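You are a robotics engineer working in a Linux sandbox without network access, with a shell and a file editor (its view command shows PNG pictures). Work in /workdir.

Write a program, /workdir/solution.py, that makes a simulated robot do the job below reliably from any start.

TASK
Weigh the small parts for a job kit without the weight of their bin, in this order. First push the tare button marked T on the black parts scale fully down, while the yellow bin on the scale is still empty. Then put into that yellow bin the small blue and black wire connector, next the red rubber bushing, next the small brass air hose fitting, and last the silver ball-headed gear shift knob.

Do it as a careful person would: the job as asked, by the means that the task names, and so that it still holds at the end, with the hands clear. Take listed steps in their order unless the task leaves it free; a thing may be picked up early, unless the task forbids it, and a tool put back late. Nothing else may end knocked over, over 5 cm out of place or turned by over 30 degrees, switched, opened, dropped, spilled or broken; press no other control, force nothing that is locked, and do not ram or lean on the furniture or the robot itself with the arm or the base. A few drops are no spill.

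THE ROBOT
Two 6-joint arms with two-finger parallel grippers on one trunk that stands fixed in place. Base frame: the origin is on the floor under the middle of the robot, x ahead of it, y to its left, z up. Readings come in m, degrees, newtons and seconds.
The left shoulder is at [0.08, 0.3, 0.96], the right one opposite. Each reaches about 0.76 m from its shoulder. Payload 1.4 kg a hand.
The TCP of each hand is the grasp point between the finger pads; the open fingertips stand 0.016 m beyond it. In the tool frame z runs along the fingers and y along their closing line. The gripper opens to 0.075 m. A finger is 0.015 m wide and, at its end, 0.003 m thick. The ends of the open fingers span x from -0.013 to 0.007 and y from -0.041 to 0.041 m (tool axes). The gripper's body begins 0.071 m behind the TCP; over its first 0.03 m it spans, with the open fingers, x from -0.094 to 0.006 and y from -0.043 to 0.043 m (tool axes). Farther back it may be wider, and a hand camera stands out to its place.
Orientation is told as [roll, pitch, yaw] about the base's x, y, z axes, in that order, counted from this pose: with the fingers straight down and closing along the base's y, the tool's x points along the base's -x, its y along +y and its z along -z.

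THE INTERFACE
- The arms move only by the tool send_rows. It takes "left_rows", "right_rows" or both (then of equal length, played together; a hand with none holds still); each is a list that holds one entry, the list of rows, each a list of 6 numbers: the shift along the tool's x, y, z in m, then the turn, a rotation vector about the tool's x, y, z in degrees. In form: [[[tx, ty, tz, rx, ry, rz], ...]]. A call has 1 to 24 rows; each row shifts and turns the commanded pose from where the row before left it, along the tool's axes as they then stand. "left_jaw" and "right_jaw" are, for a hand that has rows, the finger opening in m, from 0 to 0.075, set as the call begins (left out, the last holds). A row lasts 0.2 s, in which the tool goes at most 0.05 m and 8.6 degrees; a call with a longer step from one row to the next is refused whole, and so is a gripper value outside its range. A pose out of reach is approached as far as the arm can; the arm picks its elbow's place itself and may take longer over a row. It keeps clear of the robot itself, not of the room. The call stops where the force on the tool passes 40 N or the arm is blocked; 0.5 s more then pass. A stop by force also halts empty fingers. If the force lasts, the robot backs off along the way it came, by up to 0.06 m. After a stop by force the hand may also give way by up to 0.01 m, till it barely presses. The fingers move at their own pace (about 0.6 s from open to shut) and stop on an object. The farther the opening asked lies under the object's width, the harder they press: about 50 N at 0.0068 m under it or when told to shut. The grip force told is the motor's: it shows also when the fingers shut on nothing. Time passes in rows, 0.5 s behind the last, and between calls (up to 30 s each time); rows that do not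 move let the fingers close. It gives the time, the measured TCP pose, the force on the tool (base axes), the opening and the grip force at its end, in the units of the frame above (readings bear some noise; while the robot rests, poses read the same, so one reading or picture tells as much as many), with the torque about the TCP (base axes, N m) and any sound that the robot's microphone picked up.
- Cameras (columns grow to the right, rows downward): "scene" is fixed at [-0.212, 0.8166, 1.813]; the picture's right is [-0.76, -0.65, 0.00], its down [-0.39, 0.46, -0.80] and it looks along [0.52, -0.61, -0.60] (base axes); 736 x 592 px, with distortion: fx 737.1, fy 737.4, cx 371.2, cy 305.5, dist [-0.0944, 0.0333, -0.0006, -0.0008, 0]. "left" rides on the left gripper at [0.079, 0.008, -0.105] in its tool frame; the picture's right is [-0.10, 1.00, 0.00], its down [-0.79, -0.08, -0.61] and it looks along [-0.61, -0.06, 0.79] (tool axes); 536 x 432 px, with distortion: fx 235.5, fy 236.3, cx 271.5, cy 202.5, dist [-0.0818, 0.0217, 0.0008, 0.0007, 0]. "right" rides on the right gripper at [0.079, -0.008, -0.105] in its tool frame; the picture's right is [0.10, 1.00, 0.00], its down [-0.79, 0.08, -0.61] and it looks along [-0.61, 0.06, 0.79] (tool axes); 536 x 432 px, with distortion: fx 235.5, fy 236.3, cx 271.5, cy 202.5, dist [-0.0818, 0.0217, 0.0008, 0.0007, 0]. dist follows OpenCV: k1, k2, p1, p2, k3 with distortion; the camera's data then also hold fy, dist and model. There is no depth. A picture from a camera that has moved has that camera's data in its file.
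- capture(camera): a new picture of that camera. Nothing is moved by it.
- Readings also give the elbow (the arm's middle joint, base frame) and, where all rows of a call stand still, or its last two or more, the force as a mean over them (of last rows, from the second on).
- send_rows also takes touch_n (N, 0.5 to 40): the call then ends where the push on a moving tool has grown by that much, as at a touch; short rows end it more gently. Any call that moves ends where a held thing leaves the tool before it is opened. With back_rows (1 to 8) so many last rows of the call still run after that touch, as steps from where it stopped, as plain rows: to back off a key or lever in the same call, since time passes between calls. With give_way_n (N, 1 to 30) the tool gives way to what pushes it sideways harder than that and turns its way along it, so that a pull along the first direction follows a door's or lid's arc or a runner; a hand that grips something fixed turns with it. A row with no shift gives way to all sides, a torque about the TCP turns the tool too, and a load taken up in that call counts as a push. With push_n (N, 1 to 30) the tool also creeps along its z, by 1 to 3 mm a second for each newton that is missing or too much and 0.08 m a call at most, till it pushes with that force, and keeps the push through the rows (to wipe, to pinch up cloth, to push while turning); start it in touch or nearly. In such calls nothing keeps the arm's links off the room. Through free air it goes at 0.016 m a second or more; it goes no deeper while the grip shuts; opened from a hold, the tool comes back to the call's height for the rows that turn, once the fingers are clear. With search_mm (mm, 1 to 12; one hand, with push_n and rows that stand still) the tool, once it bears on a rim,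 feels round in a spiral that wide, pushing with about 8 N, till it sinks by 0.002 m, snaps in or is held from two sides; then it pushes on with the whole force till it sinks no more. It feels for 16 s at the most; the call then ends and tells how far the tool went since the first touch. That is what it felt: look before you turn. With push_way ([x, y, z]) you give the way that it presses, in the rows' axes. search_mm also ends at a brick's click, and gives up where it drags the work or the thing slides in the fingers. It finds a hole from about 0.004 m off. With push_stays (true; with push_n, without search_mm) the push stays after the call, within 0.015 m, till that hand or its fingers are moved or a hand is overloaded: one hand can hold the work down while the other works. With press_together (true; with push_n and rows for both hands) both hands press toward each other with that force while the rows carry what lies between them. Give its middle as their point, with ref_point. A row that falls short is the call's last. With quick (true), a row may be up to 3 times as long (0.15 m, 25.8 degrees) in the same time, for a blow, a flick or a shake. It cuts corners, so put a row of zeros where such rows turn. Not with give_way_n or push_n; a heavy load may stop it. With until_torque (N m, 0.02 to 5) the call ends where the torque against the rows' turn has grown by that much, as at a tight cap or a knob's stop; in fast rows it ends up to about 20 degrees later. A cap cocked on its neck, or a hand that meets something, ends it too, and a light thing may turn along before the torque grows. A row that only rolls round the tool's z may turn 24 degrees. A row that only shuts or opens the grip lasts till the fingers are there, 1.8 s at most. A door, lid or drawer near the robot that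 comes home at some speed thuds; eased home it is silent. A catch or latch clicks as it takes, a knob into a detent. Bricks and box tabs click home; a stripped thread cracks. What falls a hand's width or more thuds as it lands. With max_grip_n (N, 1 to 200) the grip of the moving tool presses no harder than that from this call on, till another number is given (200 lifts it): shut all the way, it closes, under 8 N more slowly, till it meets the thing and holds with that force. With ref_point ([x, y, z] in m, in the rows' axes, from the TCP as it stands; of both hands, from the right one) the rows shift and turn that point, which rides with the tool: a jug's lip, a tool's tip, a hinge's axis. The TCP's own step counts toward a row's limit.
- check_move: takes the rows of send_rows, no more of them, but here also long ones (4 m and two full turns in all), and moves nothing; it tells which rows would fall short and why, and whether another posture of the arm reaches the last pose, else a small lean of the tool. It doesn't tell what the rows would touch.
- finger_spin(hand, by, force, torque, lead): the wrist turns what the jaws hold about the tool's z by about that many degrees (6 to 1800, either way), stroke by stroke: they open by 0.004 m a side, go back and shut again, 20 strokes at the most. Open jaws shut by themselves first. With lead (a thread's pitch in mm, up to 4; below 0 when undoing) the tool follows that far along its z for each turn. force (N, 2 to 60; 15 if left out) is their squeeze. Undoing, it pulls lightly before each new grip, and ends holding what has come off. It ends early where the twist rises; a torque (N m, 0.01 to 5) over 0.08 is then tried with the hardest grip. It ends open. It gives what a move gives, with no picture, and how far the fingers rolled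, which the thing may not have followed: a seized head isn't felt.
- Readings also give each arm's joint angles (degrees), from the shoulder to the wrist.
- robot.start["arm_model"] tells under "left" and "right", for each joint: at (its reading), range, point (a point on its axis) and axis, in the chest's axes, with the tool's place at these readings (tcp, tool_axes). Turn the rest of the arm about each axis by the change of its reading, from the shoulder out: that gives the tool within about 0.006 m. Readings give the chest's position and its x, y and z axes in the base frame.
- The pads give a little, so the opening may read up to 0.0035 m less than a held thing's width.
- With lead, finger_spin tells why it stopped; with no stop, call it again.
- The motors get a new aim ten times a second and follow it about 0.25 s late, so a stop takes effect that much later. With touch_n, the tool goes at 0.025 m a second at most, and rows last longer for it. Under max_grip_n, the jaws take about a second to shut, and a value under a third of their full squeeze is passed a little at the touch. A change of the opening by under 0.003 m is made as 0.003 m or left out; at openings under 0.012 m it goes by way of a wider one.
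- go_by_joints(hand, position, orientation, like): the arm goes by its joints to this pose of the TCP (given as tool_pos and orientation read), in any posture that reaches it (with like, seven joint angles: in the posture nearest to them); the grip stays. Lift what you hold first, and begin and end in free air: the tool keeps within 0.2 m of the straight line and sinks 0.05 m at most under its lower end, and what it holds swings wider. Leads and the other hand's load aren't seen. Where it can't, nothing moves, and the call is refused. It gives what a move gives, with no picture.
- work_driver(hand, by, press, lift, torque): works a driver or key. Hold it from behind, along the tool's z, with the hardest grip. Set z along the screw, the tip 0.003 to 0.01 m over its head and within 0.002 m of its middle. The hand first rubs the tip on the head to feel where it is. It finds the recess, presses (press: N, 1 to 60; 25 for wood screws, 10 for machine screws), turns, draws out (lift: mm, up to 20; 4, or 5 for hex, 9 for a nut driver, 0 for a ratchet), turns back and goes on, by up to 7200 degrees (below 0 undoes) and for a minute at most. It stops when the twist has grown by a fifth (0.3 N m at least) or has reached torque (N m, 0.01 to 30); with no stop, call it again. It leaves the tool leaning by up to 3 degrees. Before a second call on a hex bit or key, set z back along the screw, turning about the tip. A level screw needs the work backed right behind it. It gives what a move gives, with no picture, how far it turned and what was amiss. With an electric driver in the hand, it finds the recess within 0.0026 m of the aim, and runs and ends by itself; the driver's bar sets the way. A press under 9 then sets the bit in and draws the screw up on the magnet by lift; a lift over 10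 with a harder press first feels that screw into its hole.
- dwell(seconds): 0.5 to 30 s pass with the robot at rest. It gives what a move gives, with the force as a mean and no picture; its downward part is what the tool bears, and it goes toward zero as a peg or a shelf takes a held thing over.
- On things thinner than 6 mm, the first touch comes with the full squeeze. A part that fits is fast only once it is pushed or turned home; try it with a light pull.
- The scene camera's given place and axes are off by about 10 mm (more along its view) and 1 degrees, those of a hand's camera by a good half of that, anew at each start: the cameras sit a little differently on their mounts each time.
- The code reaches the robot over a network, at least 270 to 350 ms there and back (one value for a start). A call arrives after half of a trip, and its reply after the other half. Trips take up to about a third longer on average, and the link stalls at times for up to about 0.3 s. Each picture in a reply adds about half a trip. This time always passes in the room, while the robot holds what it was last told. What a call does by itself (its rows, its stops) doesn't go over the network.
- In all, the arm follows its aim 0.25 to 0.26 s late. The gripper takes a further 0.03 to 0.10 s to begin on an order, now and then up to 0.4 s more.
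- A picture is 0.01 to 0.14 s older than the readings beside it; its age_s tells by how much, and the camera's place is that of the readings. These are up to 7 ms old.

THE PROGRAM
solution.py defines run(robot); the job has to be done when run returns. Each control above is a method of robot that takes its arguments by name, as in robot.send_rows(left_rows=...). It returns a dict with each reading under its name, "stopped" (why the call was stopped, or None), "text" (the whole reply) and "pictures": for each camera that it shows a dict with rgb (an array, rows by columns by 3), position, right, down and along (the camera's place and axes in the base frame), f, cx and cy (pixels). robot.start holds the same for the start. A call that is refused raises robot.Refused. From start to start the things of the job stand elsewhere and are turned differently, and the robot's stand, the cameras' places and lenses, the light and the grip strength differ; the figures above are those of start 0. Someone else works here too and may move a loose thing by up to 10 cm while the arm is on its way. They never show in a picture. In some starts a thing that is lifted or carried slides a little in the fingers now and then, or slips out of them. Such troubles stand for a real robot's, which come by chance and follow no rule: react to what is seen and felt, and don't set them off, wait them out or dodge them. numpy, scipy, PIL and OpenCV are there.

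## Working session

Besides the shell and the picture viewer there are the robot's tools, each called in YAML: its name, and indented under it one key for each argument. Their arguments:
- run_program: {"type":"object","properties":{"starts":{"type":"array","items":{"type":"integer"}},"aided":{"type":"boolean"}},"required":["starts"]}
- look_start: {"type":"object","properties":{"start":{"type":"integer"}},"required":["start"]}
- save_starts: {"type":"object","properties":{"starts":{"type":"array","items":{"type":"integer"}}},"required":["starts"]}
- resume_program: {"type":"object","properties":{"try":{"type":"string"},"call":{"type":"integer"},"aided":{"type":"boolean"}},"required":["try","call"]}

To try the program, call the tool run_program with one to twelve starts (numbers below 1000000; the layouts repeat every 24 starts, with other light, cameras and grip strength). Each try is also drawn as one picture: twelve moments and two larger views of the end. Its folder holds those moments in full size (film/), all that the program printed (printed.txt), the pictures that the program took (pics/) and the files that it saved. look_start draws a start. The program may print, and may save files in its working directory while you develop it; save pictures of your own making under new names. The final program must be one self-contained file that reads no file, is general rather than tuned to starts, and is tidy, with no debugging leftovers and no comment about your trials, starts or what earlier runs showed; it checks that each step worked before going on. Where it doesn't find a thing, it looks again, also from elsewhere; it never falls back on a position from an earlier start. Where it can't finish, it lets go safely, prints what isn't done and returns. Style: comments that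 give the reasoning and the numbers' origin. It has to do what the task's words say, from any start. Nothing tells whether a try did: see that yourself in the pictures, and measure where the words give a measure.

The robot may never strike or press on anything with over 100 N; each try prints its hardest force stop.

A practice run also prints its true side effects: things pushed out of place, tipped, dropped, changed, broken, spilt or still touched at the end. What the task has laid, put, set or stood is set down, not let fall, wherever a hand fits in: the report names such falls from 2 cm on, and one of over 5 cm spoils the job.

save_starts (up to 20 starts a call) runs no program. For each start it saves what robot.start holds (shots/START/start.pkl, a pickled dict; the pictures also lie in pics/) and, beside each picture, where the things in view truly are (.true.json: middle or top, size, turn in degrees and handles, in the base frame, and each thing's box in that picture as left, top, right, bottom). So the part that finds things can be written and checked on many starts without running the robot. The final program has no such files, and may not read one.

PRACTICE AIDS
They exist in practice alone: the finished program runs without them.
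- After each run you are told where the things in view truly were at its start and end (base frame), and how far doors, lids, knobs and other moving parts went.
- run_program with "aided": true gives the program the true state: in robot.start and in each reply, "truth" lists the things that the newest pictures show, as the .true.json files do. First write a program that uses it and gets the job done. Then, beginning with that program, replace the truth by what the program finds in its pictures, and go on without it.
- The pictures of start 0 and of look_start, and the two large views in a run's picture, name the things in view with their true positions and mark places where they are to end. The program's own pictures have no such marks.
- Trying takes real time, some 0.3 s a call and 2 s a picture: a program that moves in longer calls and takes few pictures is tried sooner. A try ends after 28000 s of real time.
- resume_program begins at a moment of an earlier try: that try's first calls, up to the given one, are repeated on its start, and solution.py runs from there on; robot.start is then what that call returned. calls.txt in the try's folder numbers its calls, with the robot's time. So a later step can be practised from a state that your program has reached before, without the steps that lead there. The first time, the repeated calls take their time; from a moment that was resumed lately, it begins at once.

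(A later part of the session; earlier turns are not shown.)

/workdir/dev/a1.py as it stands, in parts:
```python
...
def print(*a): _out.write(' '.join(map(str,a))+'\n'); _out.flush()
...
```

```bash
cd /workdir; ls runs | tail -25; ls runs/036_start540984; cat runs/036_start540984/printed.txt; cat runs/036_start540984/out.txt | grep -v "^     " | head -150
```

```text
031_start80813
031_start92041
032_start912256
033_start912256
034_start912256
035_start121214
035_start231173
035_start266280
035_start420587
035_start455155
035_start473692
035_start551475
035_start559498
035_start703038
035_start850935
035_start887032
035_start915397
036_start115801
036_start147607
036_start24633
036_start301549
036_start471437
036_start540984
036_start56788
036_start814403
calls.txt
film
film.png
log.pkl
out.txt
pics
plans.pkl
printed.txt
solution.py
INJECT {np.str_('fitting'), np.str_('bushing')}
mount 0.96
mount 0.96
bin ([599, 41], np.float64(0.2)) [0.598, 0.04, 0.986]
   look 0 left seek  
   look 1 left seek  
   look 2 right seek  
   look 3 right seek  
  seek shift knob [-23, 151, -1] yaw 105 tilt 0 pic 0 truth [-24, 152, -1] yaw 102 tilt 0
  seek wire connector [-108, -185, -2] yaw -1 tilt 0 pic 3 truth [-108, -186, -1] yaw -6 tilt 0
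  seek rubber bushing [17, -186, -5] yaw -64 tilt 0 pic 2 truth [19, -186, -5] yaw 3 tilt 0
  seek air fitting [-71, 346, -10] yaw -163 tilt 97 pic 1 truth [-83, 344, 1] yaw -102 tilt 0
   look 4 left look_from  
   panel ([-104, -55, 3], 47, True)
   look 5 right press  
   panel ([-105, -55, 3], 47, True)
   look 6 right press  
   panel ([-105, -55, 3], 48, True)
  pressed right [-1, 1, -2] [-0.4, 0.1, 5.9]
   look 7 right tare  
   panel ([-105, -55, 3], 28, True)
LOCATE wire connector clock 66.2
   look 8 right look_from connector 
  seek wire connector [-108, -186, -2] yaw -2 tilt 0 pic 8 truth [-108, -186, -1] yaw -6 tilt 0
  located [-108, -185, -2] yaw -2 tilt 0 truth [-108, -186, -1] yaw -6 tilt 0
  plan price 5.1 w8 open32 right h19 t37 r0 room55 cpu 11
   look 9 right grip connector 
   aim 0.88 [0, 0, 0]
   look 10 right grip connector 
   aim 0.88 [0, 0, 0]
   lower 0 err [1, 0, 0] [0, 0, 0] lag [3, -1, -1]
  gripped 0.0066 35.3 seat [23, 8, 6]
  set down right h29 t52 r-11 room17 [6, -45, 28] yaw 16 tilt 17 fall 13
   look 11 right set_down connector 
   lower 0.0 err [0, 0, -4] [0, 0, 0] lag [0, 1, -8]
   look 12 right look_from connector 
   panel ([-105, -55, 3], 40, True)
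   change 2.00
  seek wire connector [10, -51, 19] yaw 8 tilt 0 pic 12 truth [9, -52, 20] yaw 3 tilt 0
LOCATE rubber bushing clock 126.9
   look 13 right look_from bushing 
  seek rubber bushing [19, -187, -5] yaw -71 tilt 0 pic 13 truth [19, -186, -5] yaw 3 tilt 0
  located [18, -186, -5] yaw -63 tilt 0 truth [19, -186, -5] yaw 3 tilt 0
  plan price 4.9 w33 open57 right h-4 t47 r0 room41 cpu 4
   look 14 right grip bushing 
   aim 0.94 [0, 0, 0]
   look 15 right grip bushing 
   aim 0.89 [0, 0, 0]
   lower 0 err [-1, 0, -2] [0, 0, 0] lag [0, 0, -7]
  gripped 0.0265 28.5 seat [5, -1, 14]
  set down right h26 t52 r15 room11 [19, -1, 24] yaw -41 tilt 12 fall 8
  INJECTED DROP bushing 6/7 [15, -22, 114] yaw -42 tilt 17
  CARRY FAILED the part has slipped out at [15, -20, 110] yaw -42 tilt 17
   look 16 right look_from bushing 
   panel ([-104, -55, 3], 40, True)
   change 1.61
  seek rubber bushing [28, -11, 16] yaw -70 tilt 0 pic 16 truth [28, -10, 17] yaw 21 tilt 0
LOCATE rubber bushing clock 177.7
   look 17 left look_from bushing 
  seek rubber bushing [29, -12, 16] yaw -90 tilt 0 pic 17 truth [28, -10, 17] yaw 21 tilt 0
  located [28, -11, 16] yaw -89 tilt 0 truth [28, -10, 17] yaw 21 tilt 0
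  plan price 4.7 w33 open45 left h-15 t50 r-8 room17 cpu 6
   look 18 left grip bushing 
   look 19 left grip bushing 
   lower 0 err [-1, -1, 0] [0, 0, 0] lag [0, -1, -6]
  gripped 0.0275 26.1 seat [3, 0, 11]
  set down left h-32 t49 r-28 room18 [18, -4, 22] yaw -91 tilt 15 fall 5
   look 20 left set_down bushing 
   lower 0.0 err [-1, 0, 2] [0, 0, 0] lag [1, -1, -6]
   look 21 left look_from bushing 
   panel ([-104, -54, 3], 40, True)
   change 1.73
  seek rubber bushing [16, -9, 16] yaw -33 tilt 0 pic 21 truth [17, -8, 17] yaw 22 tilt 0
LOCATE air fitting clock 243.3
   look 22 left look_from fitting 
  seek air fitting [-83, 343, 1] yaw -64 tilt 0 pic 22 truth [-83, 343, 1] yaw -102 tilt 0
   look 23 left look_from fitting 
  seek air fitting [-82, 342, 1] yaw -68 tilt 0 pic 23 truth [-83, 343, 1] yaw -102 tilt 0
  located [-83, 343, 1] yaw -73 tilt 0 truth [-83, 343, 1] yaw -102 tilt 0
  plan price 2.4 w11 open35 left h16 t37 r0 room52 cpu 9
   look 24 left grip fitting 
   aim 0.76 [0, 0, 0]
   look 25 left grip fitting 
   aim 0.78 [0, 0, 0]
   lower 0 err [-1, 0, -2] [0, 0, 0] lag [2, 2, -4]
  gripped 0.0117 30.7 seat [2, 0, 12]
  set down left h-31 t42 r-48 room20 [3, 36, 25] yaw -80 tilt 31 fall 10
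  INJECTED DROP fitting 5/9 [-19, 177, 85] yaw -80 tilt 20
  CARRY FAILED the part has slipped out at [-19, 175, 86] yaw -80 tilt 21
   look 26 left look_from fitting 
   panel ([-104, -54, 3], 40, True)
   change 0.02
   look 27 left look_from fitting 
  seek air fitting [52, 216, -10] yaw 104 tilt 97 pic 27 truth [49, 217, -10] yaw -155 tilt 99
LOCATE air fitting clock 302.3
   look 28 left look_from fitting 
  seek air fitting [51, 216, -10] yaw 104 tilt 97 pic 28 truth [49, 217, -10] yaw -155 tilt 99
  located [51, 216, -10] yaw 104 tilt 97 truth [49, 217, -10] yaw -155 tilt 99
  plan price 11.0 w38 open62 left h8 t50 r0 room43 cpu 6
  plan price 3.5 w11 open35 left h-27 t27 r4 room19 cpu 5
  slideplan price 11.8 left h8 t50 r0 room43
  plan None cpu 0
  slideplan None
   look 29 left grip fitting 
   aim 0.83 [0, 2, 0]
   look 30 left grip fitting 
   aim 0.84 [1, 0, 2]
   lower 0 err [-1, -1, -4] [0, 1, 0] lag [-1, 0, -6]
  gripped 0.0374 28.3 seat [2, 1, 11]
  set down left h-14 t46 r-35 room20 [26, 31, 27] yaw -113 tilt 73 fall 12
   look 31 left set_down fitting 
   lower 0.0 err [0, 1, -6] [0, 1, 0] lag [1, 1, -7]
   look 32 left look_from fitting 
   panel ([-105, -54, 3], 40, True)
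   change 0.94
  seek air fitting [24, 22, 11] yaw 120 tilt 97 pic 32 truth [23, 23, 10] yaw -148 tilt 96
LOCATE shift knob clock 361.0
   look 33 left look_from knob 
  seek shift knob [-24, 155, -1] yaw 103 tilt 0 pic 33 truth [-24, 154, -1] yaw 106 tilt 0
  located [-23, 152, -1] yaw 104 tilt 0 truth [-24, 154, -1] yaw 106 tilt 0
  plan price 2.8 w32 open56 left h-32 t36 r2 room34 cpu 6
   look 34 left grip knob 
   aim 0.96 [0, -1, 0]
   look 35 left grip knob 
   aim 0.83 [0, 1, -1]
   lower 0 err [-1, 0, -4] [0, 1, 0] lag [0, 3, -5]
  gripped 0.0328 26.5 seat [-3, -1, 5]
  set down left h-14 t54 r-23 room41 [2, 51, 34] yaw 142 tilt 26 fall 16
   look 36 left set_down knob 
   lower 0.0 err [0, 1, -3] [0, 0, 0] lag [2, 1, 0]
   look 37 left look_from knob 
   panel ([-105, -54, 3], 46, True)
   change 3.60
  seek shift knob [3, 52, 20] yaw 135 tilt 0 pic 37 truth [0, 54, 29] yaw 137 tilt 18
END 424.3 bin [0.598, 0.041, 0.985] -180.0
```

```bash
cd /workdir; cat src/[0-9]*.py > solution.py; awk 'length>100' solution.py | wc -l; python3 -c "import solution; print('ok')"; grep -n "open(\|pickle\|truth\|print(" solution.py; md5sum solution.py; python3 - <<'E'
import random
random.seed(37)
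print([random.randrange(1000000) for _ in range(8)])
E
```

```text
0
ok
1944:            print(f"The {kind.name} slipped and fell into the bin; it was not set down again.")
1964:        print(f"Stopped, because {reason}. Not done: {', '.join(name for name, _ in steps)}.")
9d4b945d6d6e9349240b8e5500d5aef6  solution.py
[715133, 637279, 96052, 980747, 647827, 697756, 882817, 783083]
```

run_program:
  starts: [20,21,22,23,715133,637279,96052,980747,647827,697756,882817,783083]
  aided: false

```text
start 20: the program ran to its end; ended at 308 s after 122 calls; force stops 0; side effects: none; picture: runs/037_start20/film.png
truly, at the start (base frame, m): parts scale tare button middle [0.494, -0.115, 0.949], slid to -0.0 (shut 0.0, open 0.002); wire connector middle [0.532, -0.288, 0.947], turned 103.0 degrees; parts bin middle [0.598, -0.06, 0.986], turned 180.0 degrees; sway bar bushing middle [0.615, -0.269, 0.943], turned 109.0 degrees; air fitting middle [0.608, 0.216, 0.949], turned -146.0 degrees; shift knob middle [0.518, 0.107, 0.947], turned 104.0 degrees; wheel cleaner bottle middle [0.577, 0.413, 1.042], turned -120.0 degrees; parts scale middle [0.58, -0.06, 0.939], turned -90.0 degrees; onboard air compressor middle [0.67, -0.412, 0.984], turned -170.0 degrees; race number card middle [0.653, -0.092, 0.93], its own corners [[0.539, -0.144, 0.931], [0.735, -0.186, 0.93], [0.766, -0.04, 0.93], [0.571, 0.003, 0.93]], 100% lying open; shop vacuum switch middle [0.582, -0.075, 0.677], turned to -0.0 degrees (shut 0.0, open 50.0); bench vise jaw middle [0.5, 0.67, 1.014], slid to 0.03 (shut 0.0, open 0.09); sunglasses middle [0.745, -0.26, 0.95], turned -180.0 degrees
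truly, at the end (base frame, m): parts scale tare button middle [0.494, -0.115, 0.949], slid to -0.0 (shut 0.0, open 0.002); wire connector middle [0.614, -0.106, 0.968], turned 105.0 degrees; parts bin middle [0.598, -0.06, 0.985], turned -180.0 degrees; sway bar bushing middle [0.617, -0.033, 0.964], turned 116.0 degrees; air fitting middle [0.591, -0.009, 0.958], turned 135.0 degrees; shift knob middle [0.579, -0.006, 0.981], turned 140.0 degrees; wheel cleaner bottle middle [0.577, 0.413, 1.042], turned -120.0 degrees; onboard air compressor middle [0.67, -0.412, 0.984], turned -170.0 degrees; parts scale middle [0.58, -0.06, 0.939], turned -90.0 degrees; race number card middle [0.653, -0.092, 0.93], its own corners [[0.539, -0.144, 0.931], [0.735, -0.186, 0.93], [0.766, -0.04, 0.93], [0.571, 0.003, 0.93]], 100% lying open; sunglasses middle [0.745, -0.26, 0.95], turned -180.0 degrees; bench grinder switch middle [0.759, 0.215, 0.961], turned to -0.0 degrees (shut 0.0, open 50.0); bench vise jaw middle [0.5, 0.67, 1.014], slid to 0.03 (shut 0.0, open 0.09); bench grinder wire wheel middle [0.845, 0.35, 1.045], turned to 0.0 degrees (shut 0.0, open 360.0)
truly, parts that move: parts scale tare button slides from 0 (shut) to 2 (open) mm: -0 at the start, -0 to 2 on the way, -0 at the end; shop vacuum switch turns from 0 (shut) to 50 (open) degrees: -0 at the start, -0 to -0 on the way, -0 at the end; bench vise jaw slides from 0 (shut) to 90 (open) mm: 30 at the start, 30 to 30 on the way, 30 at the end; bench grinder switch turns from 0 (shut) to 50 (open) degrees: -0 at the start, -0 to -0 on the way, -0 at the end; bench grinder wire wheel turns from 0 (shut) to 360 (open) degrees: 0 at the start, 0 to 0 on the way, 0 at the end; bench vise screw handle turns from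 -1800 (shut) to 3600 (open) degrees: -0 at the start, -0 to -0 on the way, -0 at the end; bench grinder stone turns from 0 (shut) to 360 (open) degrees: 0 at the start, 0 to 0 on the way, 0 at the end

start 21: the program ran to its end; ended at 310 s after 124 calls; force stops 0; side effects: none; picture: runs/037_start21/film.png
truly, at the start (base frame, m): parts scale tare button middle [0.494, -0.065, 0.949], slid to -0.0 (shut 0.0, open 0.002); wire connector middle [0.531, -0.229, 0.947], turned 77.0 degrees; parts bin middle [0.598, -0.01, 0.986], turned 180.0 degrees; sway bar bushing middle [0.63, -0.169, 0.943], turned -152.0 degrees; air fitting middle [0.598, 0.22, 0.949], turned -24.0 degrees; shift knob middle [0.613, 0.15, 0.947], turned 98.0 degrees; wheel cleaner bottle middle [0.577, 0.463, 1.042], turned -120.0 degrees; onboard air compressor middle [0.67, -0.362, 0.984], turned -170.0 degrees; parts scale middle [0.58, -0.01, 0.939], turned -90.0 degrees; race number card middle [0.653, -0.042, 0.93], its own corners [[0.539, -0.094, 0.931], [0.735, -0.136, 0.93], [0.766, 0.01, 0.93], [0.571, 0.053, 0.93]], 100% lying open; bench vise screw handle middle [0.411, 0.72, 0.94], turned to -0.0 degrees (shut -1800.0, open 3600.0); shop vacuum switch middle [0.582, -0.025, 0.677], turned to -0.0 degrees (shut 0.0, open 50.0)
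truly, at the end (base frame, m): parts scale tare button middle [0.494, -0.065, 0.949], slid to -0.0 (shut 0.0, open 0.002); wire connector middle [0.607, -0.053, 0.968], turned 75.0 degrees; parts bin middle [0.598, -0.01, 0.985], turned -180.0 degrees; sway bar bushing middle [0.607, 0.013, 0.964], turned -138.0 degrees; air fitting middle [0.628, -0.011, 0.97], turned -58.0 degrees; shift knob middle [0.608, 0.052, 0.965], turned 148.0 degrees; wheel cleaner bottle middle [0.577, 0.463, 1.042], turned -120.0 degrees; onboard air compressor middle [0.67, -0.362, 0.984], turned -170.0 degrees; bench grinder switch middle [0.759, 0.265, 0.961], turned to -0.0 degrees (shut 0.0, open 50.0); parts scale middle [0.58, -0.01, 0.939], turned -90.0 degrees; sunglasses middle [0.745, -0.21, 0.95], turned -180.0 degrees; race number card middle [0.653, -0.042, 0.93], its own corners [[0.539, -0.094, 0.931], [0.735, -0.136, 0.93], [0.766, 0.01, 0.93], [0.571, 0.053, 0.93]], 100% lying open; bench vise jaw middle [0.5, 0.72, 1.014], slid to 0.03 (shut 0.0, open 0.09); bench grinder wire wheel middle [0.845, 0.4, 1.045], turned to 0.0 degrees (shut 0.0, open 360.0)
truly, parts that move: parts scale tare button slides from 0 (shut) to 2 (open) mm: -0 at the start, -0 to 2 on the way, -0 at the end; bench vise screw handle turns from -1800 (shut) to 3600 (open) degrees: -0 at the start, -0 to -0 on the way, -0 at the end; shop vacuum switch turns from 0 (shut) to 50 (open) degrees: -0 at the start, -0 to -0 on the way, -0 at the end; bench grinder switch turns from 0 (shut) to 50 (open) degrees: -0 at the start, -0 to -0 on the way, -0 at the end; bench vise jaw slides from 0 (shut) to 90 (open) mm: 30 at the start, 30 to 30 on the way, 30 at the end; bench grinder wire wheel turns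 from 0 (shut) to 360 (open) degrees: 0 at the start, 0 to 0 on the way, 0 at the end; bench grinder stone turns from 0 (shut) to 360 (open) degrees: 0 at the start, 0 to 0 on the way, 0 at the end

start 22: the program ran to its end; ended at 304 s after 121 calls; force stops 0; side effects: none; picture: runs/037_start22/film.png
truly, at the start (base frame, m): parts scale tare button middle [0.544, -0.065, 0.949], slid to -0.0 (shut 0.0, open 0.002); wire connector middle [0.592, -0.223, 0.947], turned -89.0 degrees; parts bin middle [0.648, -0.01, 0.986], turned 180.0 degrees; sway bar bushing middle [0.659, -0.209, 0.943], turned -94.0 degrees; air fitting middle [0.623, 0.274, 0.949], turned -148.0 degrees; shift knob middle [0.549, 0.125, 0.947], turned -167.0 degrees; wheel cleaner bottle middle [0.627, 0.463, 1.042], turned -120.0 degrees; onboard air compressor middle [0.72, -0.362, 0.984], turned -170.0 degrees; parts scale middle [0.63, -0.01, 0.939], turned -90.0 degrees; race number card middle [0.703, -0.042, 0.93], its own corners [[0.589, -0.094, 0.931], [0.785, -0.136, 0.93], [0.816, 0.01, 0.93], [0.621, 0.053, 0.93]], 100% lying open; sunglasses middle [0.795, -0.21, 0.95], turned -180.0 degrees; shop vacuum switch middle [0.632, -0.025, 0.677], turned to -0.0 degrees (shut 0.0, open 50.0); vacuum floor nozzle middle [0.744, 0.168, 0.673], turned -90.0 degrees; bench vise screw handle middle [0.461, 0.72, 0.94], turned to -0.0 degrees (shut -1800.0, open 3600.0)
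truly, at the end (base frame, m): parts scale tare button middle [0.544, -0.065, 0.949], slid to -0.0 (shut 0.0, open 0.002); wire connector middle [0.65, -0.045, 0.968], turned -45.0 degrees; parts bin middle [0.648, -0.009, 0.985], turned 180.0 degrees; sway bar bushing middle [0.666, -0.003, 0.964], turned -85.0 degrees; air fitting middle [0.688, 0.046, 0.97], turned 165.0 degrees; shift knob middle [0.65, 0.045, 0.966], turned 146.0 degrees; wheel cleaner bottle middle [0.627, 0.463, 1.042], turned -120.0 degrees; onboard air compressor middle [0.72, -0.362, 0.984], turned -170.0 degrees; parts scale middle [0.63, -0.01, 0.939], turned -90.0 degrees; bench grinder switch middle [0.809, 0.265, 0.961], turned to -0.0 degrees (shut 0.0, open 50.0); sunglasses middle [0.795, -0.21, 0.95], turned -180.0 degrees; race number card middle [0.703, -0.042, 0.93], its own corners [[0.589, -0.094, 0.931], [0.785, -0.136, 0.93], [0.816, 0.01, 0.93], [0.621, 0.053, 0.93]], 100% lying open
truly, parts that move: parts scale tare button slides from 0 (shut) to 2 (open) mm: -0 at the start, -0 to 2 on the way, -0 at the end; shop vacuum switch turns from 0 (shut) to 50 (open) degrees: -0 at the start, -0 to -0 on the way, -0 at the end; bench vise screw handle turns from -1800 (shut) to 3600 (open) degrees: -0 at the start, -0 to -0 on the way, -0 at the end; bench grinder switch turns from 0 (shut) to 50 (open) degrees: -0 at the start, -0 to -0 on the way, -0 at the end; bench grinder stone turns from 0 (shut) to 360 (open) degrees: 0 at the start, 0 to 0 on the way, 0 at the end; bench grinder wire wheel turns from 0 (shut) to 360 (open) degrees: 0 at the start, 0 to 0 on the way, 0 at the end; bench vise jaw slides from 0 (shut) to 90 (open) mm: 30 at the start, 30 to 30 on the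 way, 30 at the end

start 23: the program ran to its end; ended at 324 s after 121 calls; force stops 0; side effects: none; picture: runs/037_start23/film.png
truly, at the start (base frame, m): parts scale tare button middle [0.444, -0.065, 0.949], slid to -0.0 (shut 0.0, open 0.002); wire connector middle [0.467, -0.18, 0.947], turned 127.0 degrees; parts bin middle [0.548, -0.01, 0.986], turned 180.0 degrees; sway bar bushing middle [0.589, -0.224, 0.943], turned -107.0 degrees; air fitting middle [0.572, 0.197, 0.949], turned -171.0 degrees; shift knob middle [0.598, 0.133, 0.947], turned 31.0 degrees; wheel cleaner bottle middle [0.527, 0.463, 1.042], turned -120.0 degrees; onboard air compressor middle [0.62, -0.362, 0.984], turned -170.0 degrees; parts scale middle [0.53, -0.01, 0.939], turned -90.0 degrees; race number card middle [0.603, -0.042, 0.93], its own corners [[0.489, -0.094, 0.931], [0.685, -0.136, 0.93], [0.716, 0.01, 0.93], [0.521, 0.053, 0.93]], 100% lying open; sunglasses middle [0.695, -0.21, 0.95], turned -180.0 degrees; bench grinder switch middle [0.709, 0.265, 0.961], turned to -0.0 degrees (shut 0.0, open 50.0); shop vacuum switch middle [0.532, -0.025, 0.677], turned to -0.0 degrees (shut 0.0, open 50.0); vacuum floor nozzle middle [0.644, 0.168, 0.673], turned -90.0 degrees
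truly, at the end (base frame, m): parts scale tare button middle [0.444, -0.065, 0.949], slid to -0.0 (shut 0.0, open 0.002); wire connector middle [0.562, -0.051, 0.968], turned 128.0 degrees; parts bin middle [0.549, -0.01, 0.985], turned -180.0 degrees; sway bar bushing middle [0.567, -0.003, 0.964], turned -88.0 degrees; air fitting middle [0.527, 0.066, 0.959], turned 43.0 degrees; shift knob middle [0.561, 0.025, 0.965], turned 16.0 degrees; wheel cleaner bottle middle [0.527, 0.463, 1.042], turned -120.0 degrees; onboard air compressor middle [0.62, -0.362, 0.984], turned -170.0 degrees; bench grinder switch middle [0.709, 0.265, 0.961], turned to -0.0 degrees (shut 0.0, open 50.0); sunglasses middle [0.695, -0.21, 0.95], turned -180.0 degrees; parts scale middle [0.53, -0.01, 0.939], turned -90.0 degrees; race number card middle [0.603, -0.042, 0.93], its own corners [[0.489, -0.094, 0.931], [0.685, -0.136, 0.93], [0.716, 0.01, 0.93], [0.521, 0.053, 0.93]], 100% lying open; bench grinder wire wheel middle [0.795, 0.4, 1.045], turned to 0.0 degrees (shut 0.0, open 360.0); bench grinder stone middle [0.795, 0.13, 1.045], turned to 0.0 degrees (shut 0.0, open 360.0); compressor bracket middle [0.639, -0.644, 0.974], turned -165.0 degrees
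truly, parts that move: parts scale tare button slides from 0 (shut) to 2 (open) mm: -0 at the start, -0 to 2 on the way, -0 at the end; bench grinder switch turns from 0 (shut) to 50 (open) degrees: -0 at the start, -0 to -0 on the way, -0 at the end; shop vacuum switch turns from 0 (shut) to 50 (open) degrees: -0 at the start, -0 to -0 on the way, -0 at the end; bench grinder wire wheel turns from 0 (shut) to 360 (open) degrees: 0 at the start, 0 to 0 on the way, 0 at the end; bench grinder stone turns from 0 (shut) to 360 (open) degrees: 0 at the start, 0 to 0 on the way, 0 at the end; bench vise jaw slides from 0 (shut) to 90 (open) mm: 30 at the start, 30 to 30 on the way, 30 at the end

start 715133: the program ran to its end; ended at 335 s after 138 calls; force stops 0; side effects: none; picture: runs/037_start715133/film.png
truly, at the start (base frame, m): parts scale tare button middle [0.544, -0.115, 0.949], slid to -0.0 (shut 0.0, open 0.002); wire connector middle [0.541, -0.208, 0.947], turned -35.0 degrees; parts bin middle [0.648, -0.06, 0.986], turned 180.0 degrees; sway bar bushing middle [0.646, -0.275, 0.943], turned 42.0 degrees; air fitting middle [0.587, 0.184, 0.949], turned -125.0 degrees; shift knob middle [0.701, 0.081, 0.947], turned 43.0 degrees; wheel cleaner bottle middle [0.627, 0.413, 1.042], turned -120.0 degrees; onboard air compressor middle [0.72, -0.412, 0.984], turned -170.0 degrees; parts scale middle [0.63, -0.06, 0.939], turned -90.0 degrees; race number card middle [0.703, -0.092, 0.93], its own corners [[0.589, -0.144, 0.931], [0.785, -0.186, 0.93], [0.816, -0.04, 0.93], [0.621, 0.003, 0.93]], 100% lying open; bench vise screw handle middle [0.461, 0.67, 0.94], turned to -0.0 degrees (shut -1800.0, open 3600.0); shop vacuum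 switch middle [0.632, -0.075, 0.677], turned to -0.0 degrees (shut 0.0, open 50.0); sunglasses middle [0.795, -0.26, 0.95], turned -180.0 degrees; bench vise jaw middle [0.55, 0.67, 1.014], slid to 0.03 (shut 0.0, open 0.09); bench grinder switch middle [0.809, 0.215, 0.961], turned to -0.0 degrees (shut 0.0, open 50.0); vacuum floor nozzle middle [0.744, 0.118, 0.673], turned -90.0 degrees
truly, at the end (base frame, m): parts scale tare button middle [0.544, -0.115, 0.949], slid to -0.0 (shut 0.0, open 0.002); wire connector middle [0.655, -0.093, 0.968], turned -41.0 degrees; parts bin middle [0.647, -0.06, 0.985], turned -180.0 degrees; sway bar bushing middle [0.668, -0.042, 0.964], turned 73.0 degrees; air fitting middle [0.669, 0.004, 0.97], turned -169.0 degrees; shift knob middle [0.622, -0.03, 0.965], turned 118.0 degrees; wheel cleaner bottle middle [0.627, 0.413, 1.042], turned -120.0 degrees; onboard air compressor middle [0.72, -0.412, 0.984], turned -170.0 degrees; parts scale middle [0.63, -0.06, 0.939], turned -90.0 degrees; race number card middle [0.703, -0.092, 0.93], its own corners [[0.589, -0.144, 0.931], [0.785, -0.186, 0.93], [0.816, -0.04, 0.93], [0.621, 0.003, 0.93]], 100% lying open; bench vise jaw middle [0.55, 0.67, 1.014], slid to 0.03 (shut 0.0, open 0.09); sunglasses middle [0.795, -0.26, 0.95], turned -180.0 degrees; bench vise screw handle middle [0.461, 0.67, 0.94], turned to -0.0 degrees (shut -1800.0, open 3600.0); bench grinder switch middle [0.809, 0.215, 0.961], turned to -0.0 degrees (shut 0.0, open 50.0)
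truly, parts that move: parts scale tare button slides from 0 (shut) to 2 (open) mm: -0 at the start, -0 to 2 on the way, -0 at the end; bench vise screw handle turns from -1800 (shut) to 3600 (open) degrees: -0 at the start, -0 to -0 on the way, -0 at the end; shop vacuum switch turns from 0 (shut) to 50 (open) degrees: -0 at the start, -0 to -0 on the way, -0 at the end; bench vise jaw slides from 0 (shut) to 90 (open) mm: 30 at the start, 30 to 30 on the way, 30 at the end; bench grinder switch turns from 0 (shut) to 50 (open) degrees: -0 at the start, -0 to -0 on the way, -0 at the end; bench grinder stone turns from 0 (shut) to 360 (open) degrees: 0 at the start, 0 to 0 on the way, 0 at the end; bench grinder wire wheel turns from 0 (shut) to 360 (open) degrees: 0 at the start, 0 to 0 on the way, 0 at the end

start 637279: the program ran to its end; ended at 307 s after 124 calls; force stops 0; side effects: none; picture: runs/037_start637279/film.png
truly, at the start (base frame, m): parts scale tare button middle [0.494, -0.115, 0.949], slid to -0.0 (shut 0.0, open 0.002); wire connector middle [0.531, -0.265, 0.947], turned 78.0 degrees; parts bin middle [0.598, -0.06, 0.986], turned 180.0 degrees; sway bar bushing middle [0.591, -0.216, 0.943], turned 101.0 degrees; air fitting middle [0.634, 0.228, 0.949], turned 17.0 degrees; shift knob middle [0.627, 0.091, 0.947], turned 26.0 degrees; wheel cleaner bottle middle [0.577, 0.413, 1.042], turned -120.0 degrees; parts scale middle [0.58, -0.06, 0.939], turned -90.0 degrees; onboard air compressor middle [0.67, -0.412, 0.984], turned -170.0 degrees; race number card middle [0.653, -0.092, 0.93], its own corners [[0.539, -0.144, 0.931], [0.735, -0.186, 0.93], [0.766, -0.04, 0.93], [0.571, 0.003, 0.93]], 100%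 lying open; shop vacuum switch middle [0.582, -0.075, 0.677], turned to -0.0 degrees (shut 0.0, open 50.0); sunglasses middle [0.745, -0.26, 0.95], turned -180.0 degrees
truly, at the end (base frame, m): parts scale tare button middle [0.494, -0.115, 0.949], slid to -0.0 (shut 0.0, open 0.002); wire connector middle [0.599, -0.107, 0.968], turned 82.0 degrees; parts bin middle [0.598, -0.061, 0.985], turned -180.0 degrees; sway bar bushing middle [0.616, -0.034, 0.964], turned 134.0 degrees; air fitting middle [0.588, -0.047, 0.958], turned -22.0 degrees; shift knob middle [0.585, -0.005, 0.966], turned 38.0 degrees; wheel cleaner bottle middle [0.577, 0.413, 1.042], turned -120.0 degrees; onboard air compressor middle [0.67, -0.412, 0.984], turned -170.0 degrees; parts scale middle [0.58, -0.06, 0.939], turned -90.0 degrees; race number card middle [0.653, -0.092, 0.93], its own corners [[0.539, -0.144, 0.931], [0.735, -0.186, 0.93], [0.766, -0.04, 0.93], [0.571, 0.003, 0.93]], 100% lying open; sunglasses middle [0.745, -0.26, 0.95], turned -180.0 degrees; bench grinder switch middle [0.759, 0.215, 0.961], turned to -0.0 degrees (shut 0.0, open 50.0); bench grinder wire wheel middle [0.845, 0.35, 1.045], turned to 0.0 degrees (shut 0.0, open 360.0)
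truly, parts that move: parts scale tare button slides from 0 (shut) to 2 (open) mm: -0 at the start, -0 to 2 on the way, -0 at the end; shop vacuum switch turns from 0 (shut) to 50 (open) degrees: -0 at the start, -0 to -0 on the way, -0 at the end; bench grinder switch turns from 0 (shut) to 50 (open) degrees: -0 at the start, -0 to -0 on the way, -0 at the end; bench grinder wire wheel turns from 0 (shut) to 360 (open) degrees: 0 at the start, 0 to 0 on the way, 0 at the end; bench vise jaw slides from 0 (shut) to 90 (open) mm: 30 at the start, 30 to 30 on the way, 30 at the end; bench vise screw handle turns from -1800 (shut) to 3600 (open) degrees: -0 at the start, -0 to -0 on the way, -0 at the end; bench grinder stone turns from 0 (shut) to 360 (open) degrees: 0 at the start, 0 to 0 on the way, 0 at the end

start 96052: the program ran to its end; ended at 370 s after 151 calls; force stops 0; side effects: none; picture: runs/037_start96052/film.png
truly, at the start (base frame, m): parts scale tare button middle [0.494, -0.065, 0.949], slid to -0.0 (shut 0.0, open 0.002); wire connector middle [0.498, -0.209, 0.947], turned 112.0 degrees; parts bin middle [0.598, -0.01, 0.986], turned 180.0 degrees; sway bar bushing middle [0.57, -0.223, 0.943], turned -150.0 degrees; air fitting middle [0.603, 0.263, 0.949], turned -17.0 degrees; shift knob middle [0.552, 0.138, 0.947], turned -170.0 degrees; wheel cleaner bottle middle [0.577, 0.463, 1.042], turned -120.0 degrees; onboard air compressor middle [0.67, -0.362, 0.984], turned -170.0 degrees; parts scale middle [0.58, -0.01, 0.939], turned -90.0 degrees; race number card middle [0.653, -0.042, 0.93], its own corners [[0.539, -0.094, 0.931], [0.735, -0.136, 0.93], [0.766, 0.01, 0.93], [0.571, 0.053, 0.93]], 100%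 lying open; bench vise screw handle middle [0.411, 0.72, 0.94], turned to -0.0 degrees (shut -1800.0, open 3600.0); shop vacuum switch middle [0.582, -0.025, 0.677], turned to -0.0 degrees (shut 0.0, open 50.0)
truly, at the end (base frame, m): parts scale tare button middle [0.494, -0.065, 0.949], slid to -0.0 (shut 0.0, open 0.002); wire connector middle [0.612, -0.054, 0.968], turned 122.0 degrees; parts bin middle [0.598, -0.01, 0.985], turned -180.0 degrees; sway bar bushing middle [0.622, -0.009, 0.964], turned -149.0 degrees; air fitting middle [0.581, 0.018, 0.97], turned -34.0 degrees; shift knob middle [0.599, 0.045, 0.968], turned 165.0 degrees; wheel cleaner bottle middle [0.577, 0.463, 1.042], turned -120.0 degrees; onboard air compressor middle [0.67, -0.362, 0.984], turned -170.0 degrees; parts scale middle [0.58, -0.01, 0.939], turned -90.0 degrees; bench grinder switch middle [0.759, 0.265, 0.961], turned to -0.0 degrees (shut 0.0, open 50.0); sunglasses middle [0.745, -0.21, 0.95], turned -180.0 degrees; race number card middle [0.653, -0.042, 0.93], its own corners [[0.539, -0.094, 0.931], [0.735, -0.136, 0.93], [0.766, 0.01, 0.93], [0.571, 0.053, 0.93]], 100% lying open; bench grinder wire wheel middle [0.845, 0.4, 1.045], turned to 0.0 degrees (shut 0.0, open 360.0); bench vise jaw middle [0.5, 0.72, 1.014], slid to 0.03 (shut 0.0, open 0.09)
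truly, parts that move: parts scale tare button slides from 0 (shut) to 2 (open) mm: -0 at the start, -0 to 2 on the way, -0 at the end; bench vise screw handle turns from -1800 (shut) to 3600 (open) degrees: -0 at the start, -0 to -0 on the way, -0 at the end; shop vacuum switch turns from 0 (shut) to 50 (open) degrees: -0 at the start, -0 to -0 on the way, -0 at the end; bench grinder switch turns from 0 (shut) to 50 (open) degrees: -0 at the start, -0 to -0 on the way, -0 at the end; bench vise jaw slides from 0 (shut) to 90 (open) mm: 30 at the start, 30 to 30 on the way, 30 at the end; bench grinder wire wheel turns from 0 (shut) to 360 (open) degrees: 0 at the start, 0 to 0 on the way, 0 at the end; bench grinder stone turns from 0 (shut) to 360 (open) degrees: 0 at the start, 0 to 0 on the way, 0 at the end

start 980747: the program ran to its end; ended at 309 s after 121 calls; force stops 0; side effects: none; picture: runs/037_start980747/film.png
truly, at the start (base frame, m): parts scale tare button middle [0.494, -0.065, 0.949], slid to -0.0 (shut 0.0, open 0.002); wire connector middle [0.528, -0.179, 0.947], turned -69.0 degrees; parts bin middle [0.598, -0.01, 0.986], turned 180.0 degrees; sway bar bushing middle [0.619, -0.188, 0.943], turned 148.0 degrees; air fitting middle [0.521, 0.324, 0.949], turned -127.0 degrees; shift knob middle [0.53, 0.161, 0.947], turned 22.0 degrees; wheel cleaner bottle middle [0.577, 0.463, 1.042], turned -120.0 degrees; onboard air compressor middle [0.67, -0.362, 0.984], turned -170.0 degrees; parts scale middle [0.58, -0.01, 0.939], turned -90.0 degrees; race number card middle [0.653, -0.042, 0.93], its own corners [[0.539, -0.094, 0.931], [0.735, -0.136, 0.93], [0.766, 0.01, 0.93], [0.571, 0.053, 0.93]], 100%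 lying open; bench vise screw handle middle [0.411, 0.72, 0.94], turned to -0.0 degrees (shut -1800.0, open 3600.0)
truly, at the end (base frame, m): parts scale tare button middle [0.494, -0.065, 0.949], slid to -0.0 (shut 0.0, open 0.002); wire connector middle [0.599, -0.053, 0.968], turned -2.0 degrees; parts bin middle [0.598, -0.01, 0.985], turned 180.0 degrees; sway bar bushing middle [0.611, -0.003, 0.964], turned 166.0 degrees; air fitting middle [0.617, 0.038, 0.97], turned 166.0 degrees; shift knob middle [0.583, 0.04, 0.968], turned 118.0 degrees; wheel cleaner bottle middle [0.577, 0.463, 1.042], turned -120.0 degrees; onboard air compressor middle [0.67, -0.362, 0.984], turned -170.0 degrees; bench grinder switch middle [0.759, 0.265, 0.961], turned to -0.0 degrees (shut 0.0, open 50.0); parts scale middle [0.58, -0.01, 0.939], turned -90.0 degrees; sunglasses middle [0.745, -0.21, 0.95], turned -180.0 degrees; race number card middle [0.653, -0.042, 0.93], its own corners [[0.539, -0.094, 0.931], [0.735, -0.136, 0.93], [0.766, 0.01, 0.93], [0.571, 0.053, 0.93]], 100% lying open; bench vise jaw middle [0.5, 0.72, 1.014], slid to 0.03 (shut 0.0, open 0.09); bench grinder wire wheel middle [0.845, 0.4, 1.045], turned to 0.0 degrees (shut 0.0, open 360.0)
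truly, parts that move: parts scale tare button slides from 0 (shut) to 2 (open) mm: -0 at the start, -0 to 2 on the way, -0 at the end; bench vise screw handle turns from -1800 (shut) to 3600 (open) degrees: -0 at the start, -0 to -0 on the way, -0 at the end; bench grinder switch turns from 0 (shut) to 50 (open) degrees: -0 at the start, -0 to -0 on the way, -0 at the end; bench vise jaw slides from 0 (shut) to 90 (open) mm: 30 at the start, 30 to 30 on the way, 30 at the end; bench grinder wire wheel turns from 0 (shut) to 360 (open) degrees: 0 at the start, 0 to 0 on the way, 0 at the end; bench grinder stone turns from 0 (shut) to 360 (open) degrees: 0 at the start, 0 to 0 on the way, 0 at the end

start 647827: the program ran to its end; ended at 357 s after 134 calls; force stops 0; side effects: none; picture: runs/037_start647827/film.png
truly, at the start (base frame, m): parts scale tare button middle [0.494, -0.015, 0.949], slid to -0.0 (shut 0.0, open 0.002); wire connector middle [0.491, -0.131, 0.947], turned 84.0 degrees; parts bin middle [0.598, 0.04, 0.986], turned 180.0 degrees; sway bar bushing middle [0.632, -0.194, 0.943], turned 164.0 degrees; air fitting middle [0.578, 0.257, 0.949], turned -33.0 degrees; shift knob middle [0.528, 0.19, 0.947], turned 36.0 degrees; onboard air compressor middle [0.67, -0.312, 0.984], turned -170.0 degrees; wheel cleaner bottle middle [0.577, 0.513, 1.042], turned -120.0 degrees; parts scale middle [0.58, 0.04, 0.939], turned -90.0 degrees; shop vacuum switch middle [0.582, 0.025, 0.677], turned to -0.0 degrees (shut 0.0, open 50.0); vacuum floor nozzle middle [0.694, 0.218, 0.673], turned -90.0 degrees
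truly, at the end (base frame, m): parts scale tare button middle [0.494, -0.015, 0.949], slid to -0.0 (shut 0.0, open 0.002); wire connector middle [0.603, -0.008, 0.968], turned 80.0 degrees; parts bin middle [0.598, 0.04, 0.985], turned -180.0 degrees; sway bar bushing middle [0.616, 0.057, 0.964], turned -155.0 degrees; air fitting middle [0.572, 0.107, 0.959], turned 175.0 degrees; shift knob middle [0.604, 0.083, 0.968], turned 29.0 degrees; onboard air compressor middle [0.67, -0.312, 0.984], turned -170.0 degrees; wheel cleaner bottle middle [0.577, 0.513, 1.042], turned -120.0 degrees; parts scale middle [0.58, 0.04, 0.939], turned -90.0 degrees; bench grinder switch middle [0.759, 0.315, 0.961], turned to -0.0 degrees (shut 0.0, open 50.0); sunglasses middle [0.745, -0.16, 0.95], turned -180.0 degrees; race number card middle [0.653, 0.008, 0.93], its own corners [[0.539, -0.044, 0.931], [0.735, -0.086, 0.93], [0.766, 0.06, 0.93], [0.571, 0.103, 0.93]], 100% lying open; compressor bracket middle [0.689, -0.594, 0.974], turned -165.0 degrees; bench grinder stone middle [0.845, 0.18, 1.045], turned to 0.0 degrees (shut 0.0, open 360.0)
truly, parts that move: parts scale tare button slides from 0 (shut) to 2 (open) mm: -0 at the start, -0 to 2 on the way, -0 at the end; shop vacuum switch turns from 0 (shut) to 50 (open) degrees: -0 at the start, -0 to -0 on the way, -0 at the end; bench grinder switch turns from 0 (shut) to 50 (open) degrees: -0 at the start, -0 to -0 on the way, -0 at the end; bench grinder stone turns from 0 (shut) to 360 (open) degrees: 0 at the start, 0 to 0 on the way, 0 at the end; bench grinder wire wheel turns from 0 (shut) to 360 (open) degrees: 0 at the start, 0 to 0 on the way, 0 at the end

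start 697756: the program ran to its end; ended at 300 s after 120 calls; force stops 0; side effects: none; picture: runs/037_start697756/film.png
truly, at the start (base frame, m): parts scale tare button middle [0.494, -0.065, 0.949], slid to -0.0 (shut 0.0, open 0.002); wire connector middle [0.498, -0.209, 0.947], turned 112.0 degrees; parts bin middle [0.598, -0.01, 0.986], turned 180.0 degrees; sway bar bushing middle [0.57, -0.223, 0.943], turned -150.0 degrees; air fitting middle [0.603, 0.263, 0.949], turned -17.0 degrees; shift knob middle [0.552, 0.138, 0.947], turned -170.0 degrees; wheel cleaner bottle middle [0.577, 0.463, 1.042], turned -120.0 degrees; onboard air compressor middle [0.67, -0.362, 0.984], turned -170.0 degrees; parts scale middle [0.58, -0.01, 0.939], turned -90.0 degrees; race number card middle [0.653, -0.042, 0.93], its own corners [[0.539, -0.094, 0.931], [0.735, -0.136, 0.93], [0.766, 0.01, 0.93], [0.571, 0.053, 0.93]], 100% lying open; shop vacuum switch middle [0.582, -0.025, 0.677], turned to -0.0 degrees (shut 0.0, open 50.0)
truly, at the end (base frame, m): parts scale tare button middle [0.494, -0.065, 0.949], slid to -0.0 (shut 0.0, open 0.002); wire connector middle [0.609, -0.058, 0.968], turned 102.0 degrees; parts bin middle [0.598, -0.01, 0.985], turned 180.0 degrees; sway bar bushing middle [0.623, -0.008, 0.964], turned -131.0 degrees; air fitting middle [0.573, 0.04, 0.959], turned 127.0 degrees; shift knob middle [0.597, 0.046, 0.973], turned 137.0 degrees; wheel cleaner bottle middle [0.577, 0.463, 1.042], turned -120.0 degrees; onboard air compressor middle [0.67, -0.362, 0.984], turned -170.0 degrees; parts scale middle [0.58, -0.01, 0.939], turned -90.0 degrees; bench grinder switch middle [0.759, 0.265, 0.961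], turned to -0.0 degrees (shut 0.0, open 50.0); sunglasses middle [0.745, -0.21, 0.95], turned -180.0 degrees; race number card middle [0.653, -0.042, 0.93], its own corners [[0.539, -0.094, 0.931], [0.735, -0.136, 0.93], [0.766, 0.01, 0.93], [0.571, 0.053, 0.93]], 100% lying open; bench grinder wire wheel middle [0.845, 0.4, 1.045], turned to 0.0 degrees (shut 0.0, open 360.0)
truly, parts that move: parts scale tare button slides from 0 (shut) to 2 (open) mm: -0 at the start, -0 to 2 on the way, -0 at the end; shop vacuum switch turns from 0 (shut) to 50 (open) degrees: -0 at the start, -0 to -0 on the way, -0 at the end; bench grinder switch turns from 0 (shut) to 50 (open) degrees: -0 at the start, -0 to -0 on the way, -0 at the end; bench grinder wire wheel turns from 0 (shut) to 360 (open) degrees: 0 at the start, 0 to 0 on the way, 0 at the end; bench vise jaw slides from 0 (shut) to 90 (open) mm: 30 at the start, 30 to 30 on the way, 30 at the end; bench grinder stone turns from 0 (shut) to 360 (open) degrees: 0 at the start, 0 to 0 on the way, 0 at the end

start 882817: the program ran to its end; ended at 335 s after 128 calls; force stops 0; side effects: none; picture: runs/037_start882817/film.png
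truly, at the start (base frame, m): parts scale tare button middle [0.544, -0.065, 0.949], slid to -0.0 (shut 0.0, open 0.002); wire connector middle [0.561, -0.149, 0.947], turned -93.0 degrees; parts bin middle [0.648, -0.01, 0.986], turned 180.0 degrees; sway bar bushing middle [0.598, -0.217, 0.943], turned 153.0 degrees; air fitting middle [0.68, 0.138, 0.949], turned -171.0 degrees; shift knob middle [0.545, 0.164, 0.947], turned 78.0 degrees; wheel cleaner bottle middle [0.627, 0.463, 1.042], turned -120.0 degrees; onboard air compressor middle [0.72, -0.362, 0.984], turned -170.0 degrees; parts scale middle [0.63, -0.01, 0.939], turned -90.0 degrees; race number card middle [0.703, -0.042, 0.93], its own corners [[0.589, -0.094, 0.931], [0.785, -0.136, 0.93], [0.816, 0.01, 0.93], [0.621, 0.053, 0.93]], 100% lying open; sunglasses middle [0.795, -0.21, 0.95], turned -180.0 degrees; shop vacuum switch middle [0.632, -0.025, 0.677], turned to -0.0 degrees (shut 0.0, open 50.0); bench grinder switch middle [0.809, 0.265, 0.961], turned to -0.0 degrees (shut 0.0, open 50.0); bench vise screw handle middle [0.461, 0.72, 0.94], turned to -0.0 degrees (shut -1800.0, open 3600.0); vacuum floor nozzle middle [0.744, 0.168, 0.673], turned -90.0 degrees
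truly, at the end (base frame, m): parts scale tare button middle [0.544, -0.065, 0.949], slid to -0.0 (shut 0.0, open 0.002); wire connector middle [0.685, -0.034, 0.968], turned -89.0 degrees; parts bin middle [0.648, -0.01, 0.985], turned -180.0 degrees; sway bar bushing middle [0.66, -0.016, 0.971], turned 142.0 degrees; air fitting middle [0.672, 0.029, 0.97], turned 137.0 degrees; shift knob middle [0.637, 0.033, 0.968], turned 129.0 degrees; wheel cleaner bottle middle [0.627, 0.463, 1.042], turned -120.0 degrees; onboard air compressor middle [0.72, -0.362, 0.984], turned -170.0 degrees; parts scale middle [0.63, -0.01, 0.939], turned -90.0 degrees; bench grinder switch middle [0.809, 0.265, 0.961], turned to -0.0 degrees (shut 0.0, open 50.0); sunglasses middle [0.795, -0.21, 0.95], turned -180.0 degrees; race number card middle [0.703, -0.042, 0.93], its own corners [[0.589, -0.094, 0.931], [0.785, -0.136, 0.93], [0.816, 0.01, 0.93], [0.621, 0.053, 0.93]], 100% lying open
truly, parts that move: parts scale tare button slides from 0 (shut) to 2 (open) mm: -0 at the start, -0 to 2 on the way, -0 at the end; shop vacuum switch turns from 0 (shut) to 50 (open) degrees: -0 at the start, -0 to -0 on the way, -0 at the end; bench grinder switch turns from 0 (shut) to 50 (open) degrees: -0 at the start, -0 to -0 on the way, -0 at the end; bench vise screw handle turns from -1800 (shut) to 3600 (open) degrees: -0 at the start, -0 to -0 on the way, -0 at the end; bench grinder stone turns from 0 (shut) to 360 (open) degrees: 0 at the start, 0 to 0 on the way, 0 at the end; bench grinder wire wheel turns from 0 (shut) to 360 (open) degrees: 0 at the start, 0 to 0 on the way, 0 at the end

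start 783083: the program ran to its end; ended at 301 s after 120 calls; force stops 0; side effects: none; picture: runs/037_start783083/film.png
truly, at the start (base frame, m): parts scale tare button middle [0.494, -0.065, 0.949], slid to -0.0 (shut 0.0, open 0.002); wire connector middle [0.528, -0.179, 0.947], turned -69.0 degrees; parts bin middle [0.598, -0.01, 0.986], turned 180.0 degrees; sway bar bushing middle [0.619, -0.188, 0.943], turned 148.0 degrees; air fitting middle [0.521, 0.324, 0.949], turned -127.0 degrees; shift knob middle [0.53, 0.161, 0.947], turned 22.0 degrees; wheel cleaner bottle middle [0.577, 0.463, 1.042], turned -120.0 degrees; onboard air compressor middle [0.67, -0.362, 0.984], turned -170.0 degrees; parts scale middle [0.58, -0.01, 0.939], turned -90.0 degrees; race number card middle [0.653, -0.042, 0.93], its own corners [[0.539, -0.094, 0.931], [0.735, -0.136, 0.93], [0.766, 0.01, 0.93], [0.571, 0.053, 0.93]], 100% lying open; bench vise screw handle middle [0.411, 0.72, 0.94], turned to -0.0 degrees (shut -1800.0, open 3600.0)
truly, at the end (base frame, m): parts scale tare button middle [0.494, -0.065, 0.949], slid to -0.0 (shut 0.0, open 0.002); wire connector middle [0.607, -0.058, 0.968], turned 5.0 degrees; parts bin middle [0.598, -0.01, 0.985], turned 180.0 degrees; sway bar bushing middle [0.615, -0.004, 0.964], turned 179.0 degrees; air fitting middle [0.568, 0.001, 0.97], turned -157.0 degrees; shift knob middle [0.605, 0.025, 0.968], turned 27.0 degrees; wheel cleaner bottle middle [0.577, 0.463, 1.042], turned -120.0 degrees; onboard air compressor middle [0.67, -0.362, 0.984], turned -170.0 degrees; bench grinder switch middle [0.759, 0.265, 0.961], turned to -0.0 degrees (shut 0.0, open 50.0); parts scale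 middle [0.58, -0.01, 0.939], turned -90.0 degrees; sunglasses middle [0.745, -0.21, 0.95], turned -180.0 degrees; race number card middle [0.653, -0.042, 0.93], its own corners [[0.539, -0.094, 0.931], [0.735, -0.136, 0.93], [0.766, 0.01, 0.93], [0.571, 0.053, 0.93]], 100% lying open; bench vise jaw middle [0.5, 0.72, 1.014], slid to 0.03 (shut 0.0, open 0.09); bench grinder wire wheel middle [0.845, 0.4, 1.045], turned to 0.0 degrees (shut 0.0, open 360.0)
truly, parts that move: parts scale tare button slides from 0 (shut) to 2 (open) mm: -0 at the start, -0 to 2 on the way, -0 at the end; bench vise screw handle turns from -1800 (shut) to 3600 (open) degrees: -0 at the start, -0 to -0 on the way, -0 at the end; bench grinder switch turns from 0 (shut) to 50 (open) degrees: -0 at the start, -0 to -0 on the way, -0 at the end; bench vise jaw slides from 0 (shut) to 90 (open) mm: 30 at the start, 30 to 30 on the way, 30 at the end; bench grinder wire wheel turns from 0 (shut) to 360 (open) degrees: 0 at the start, 0 to 0 on the way, 0 at the end; bench grinder stone turns from 0 (shut) to 360 (open) degrees: 0 at the start, 0 to 0 on the way, 0 at the end; shop vacuum switch turns from 0 (shut) to 50 (open) degrees: -0 at the start, -0 to -0 on the way, -0 at the end
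```

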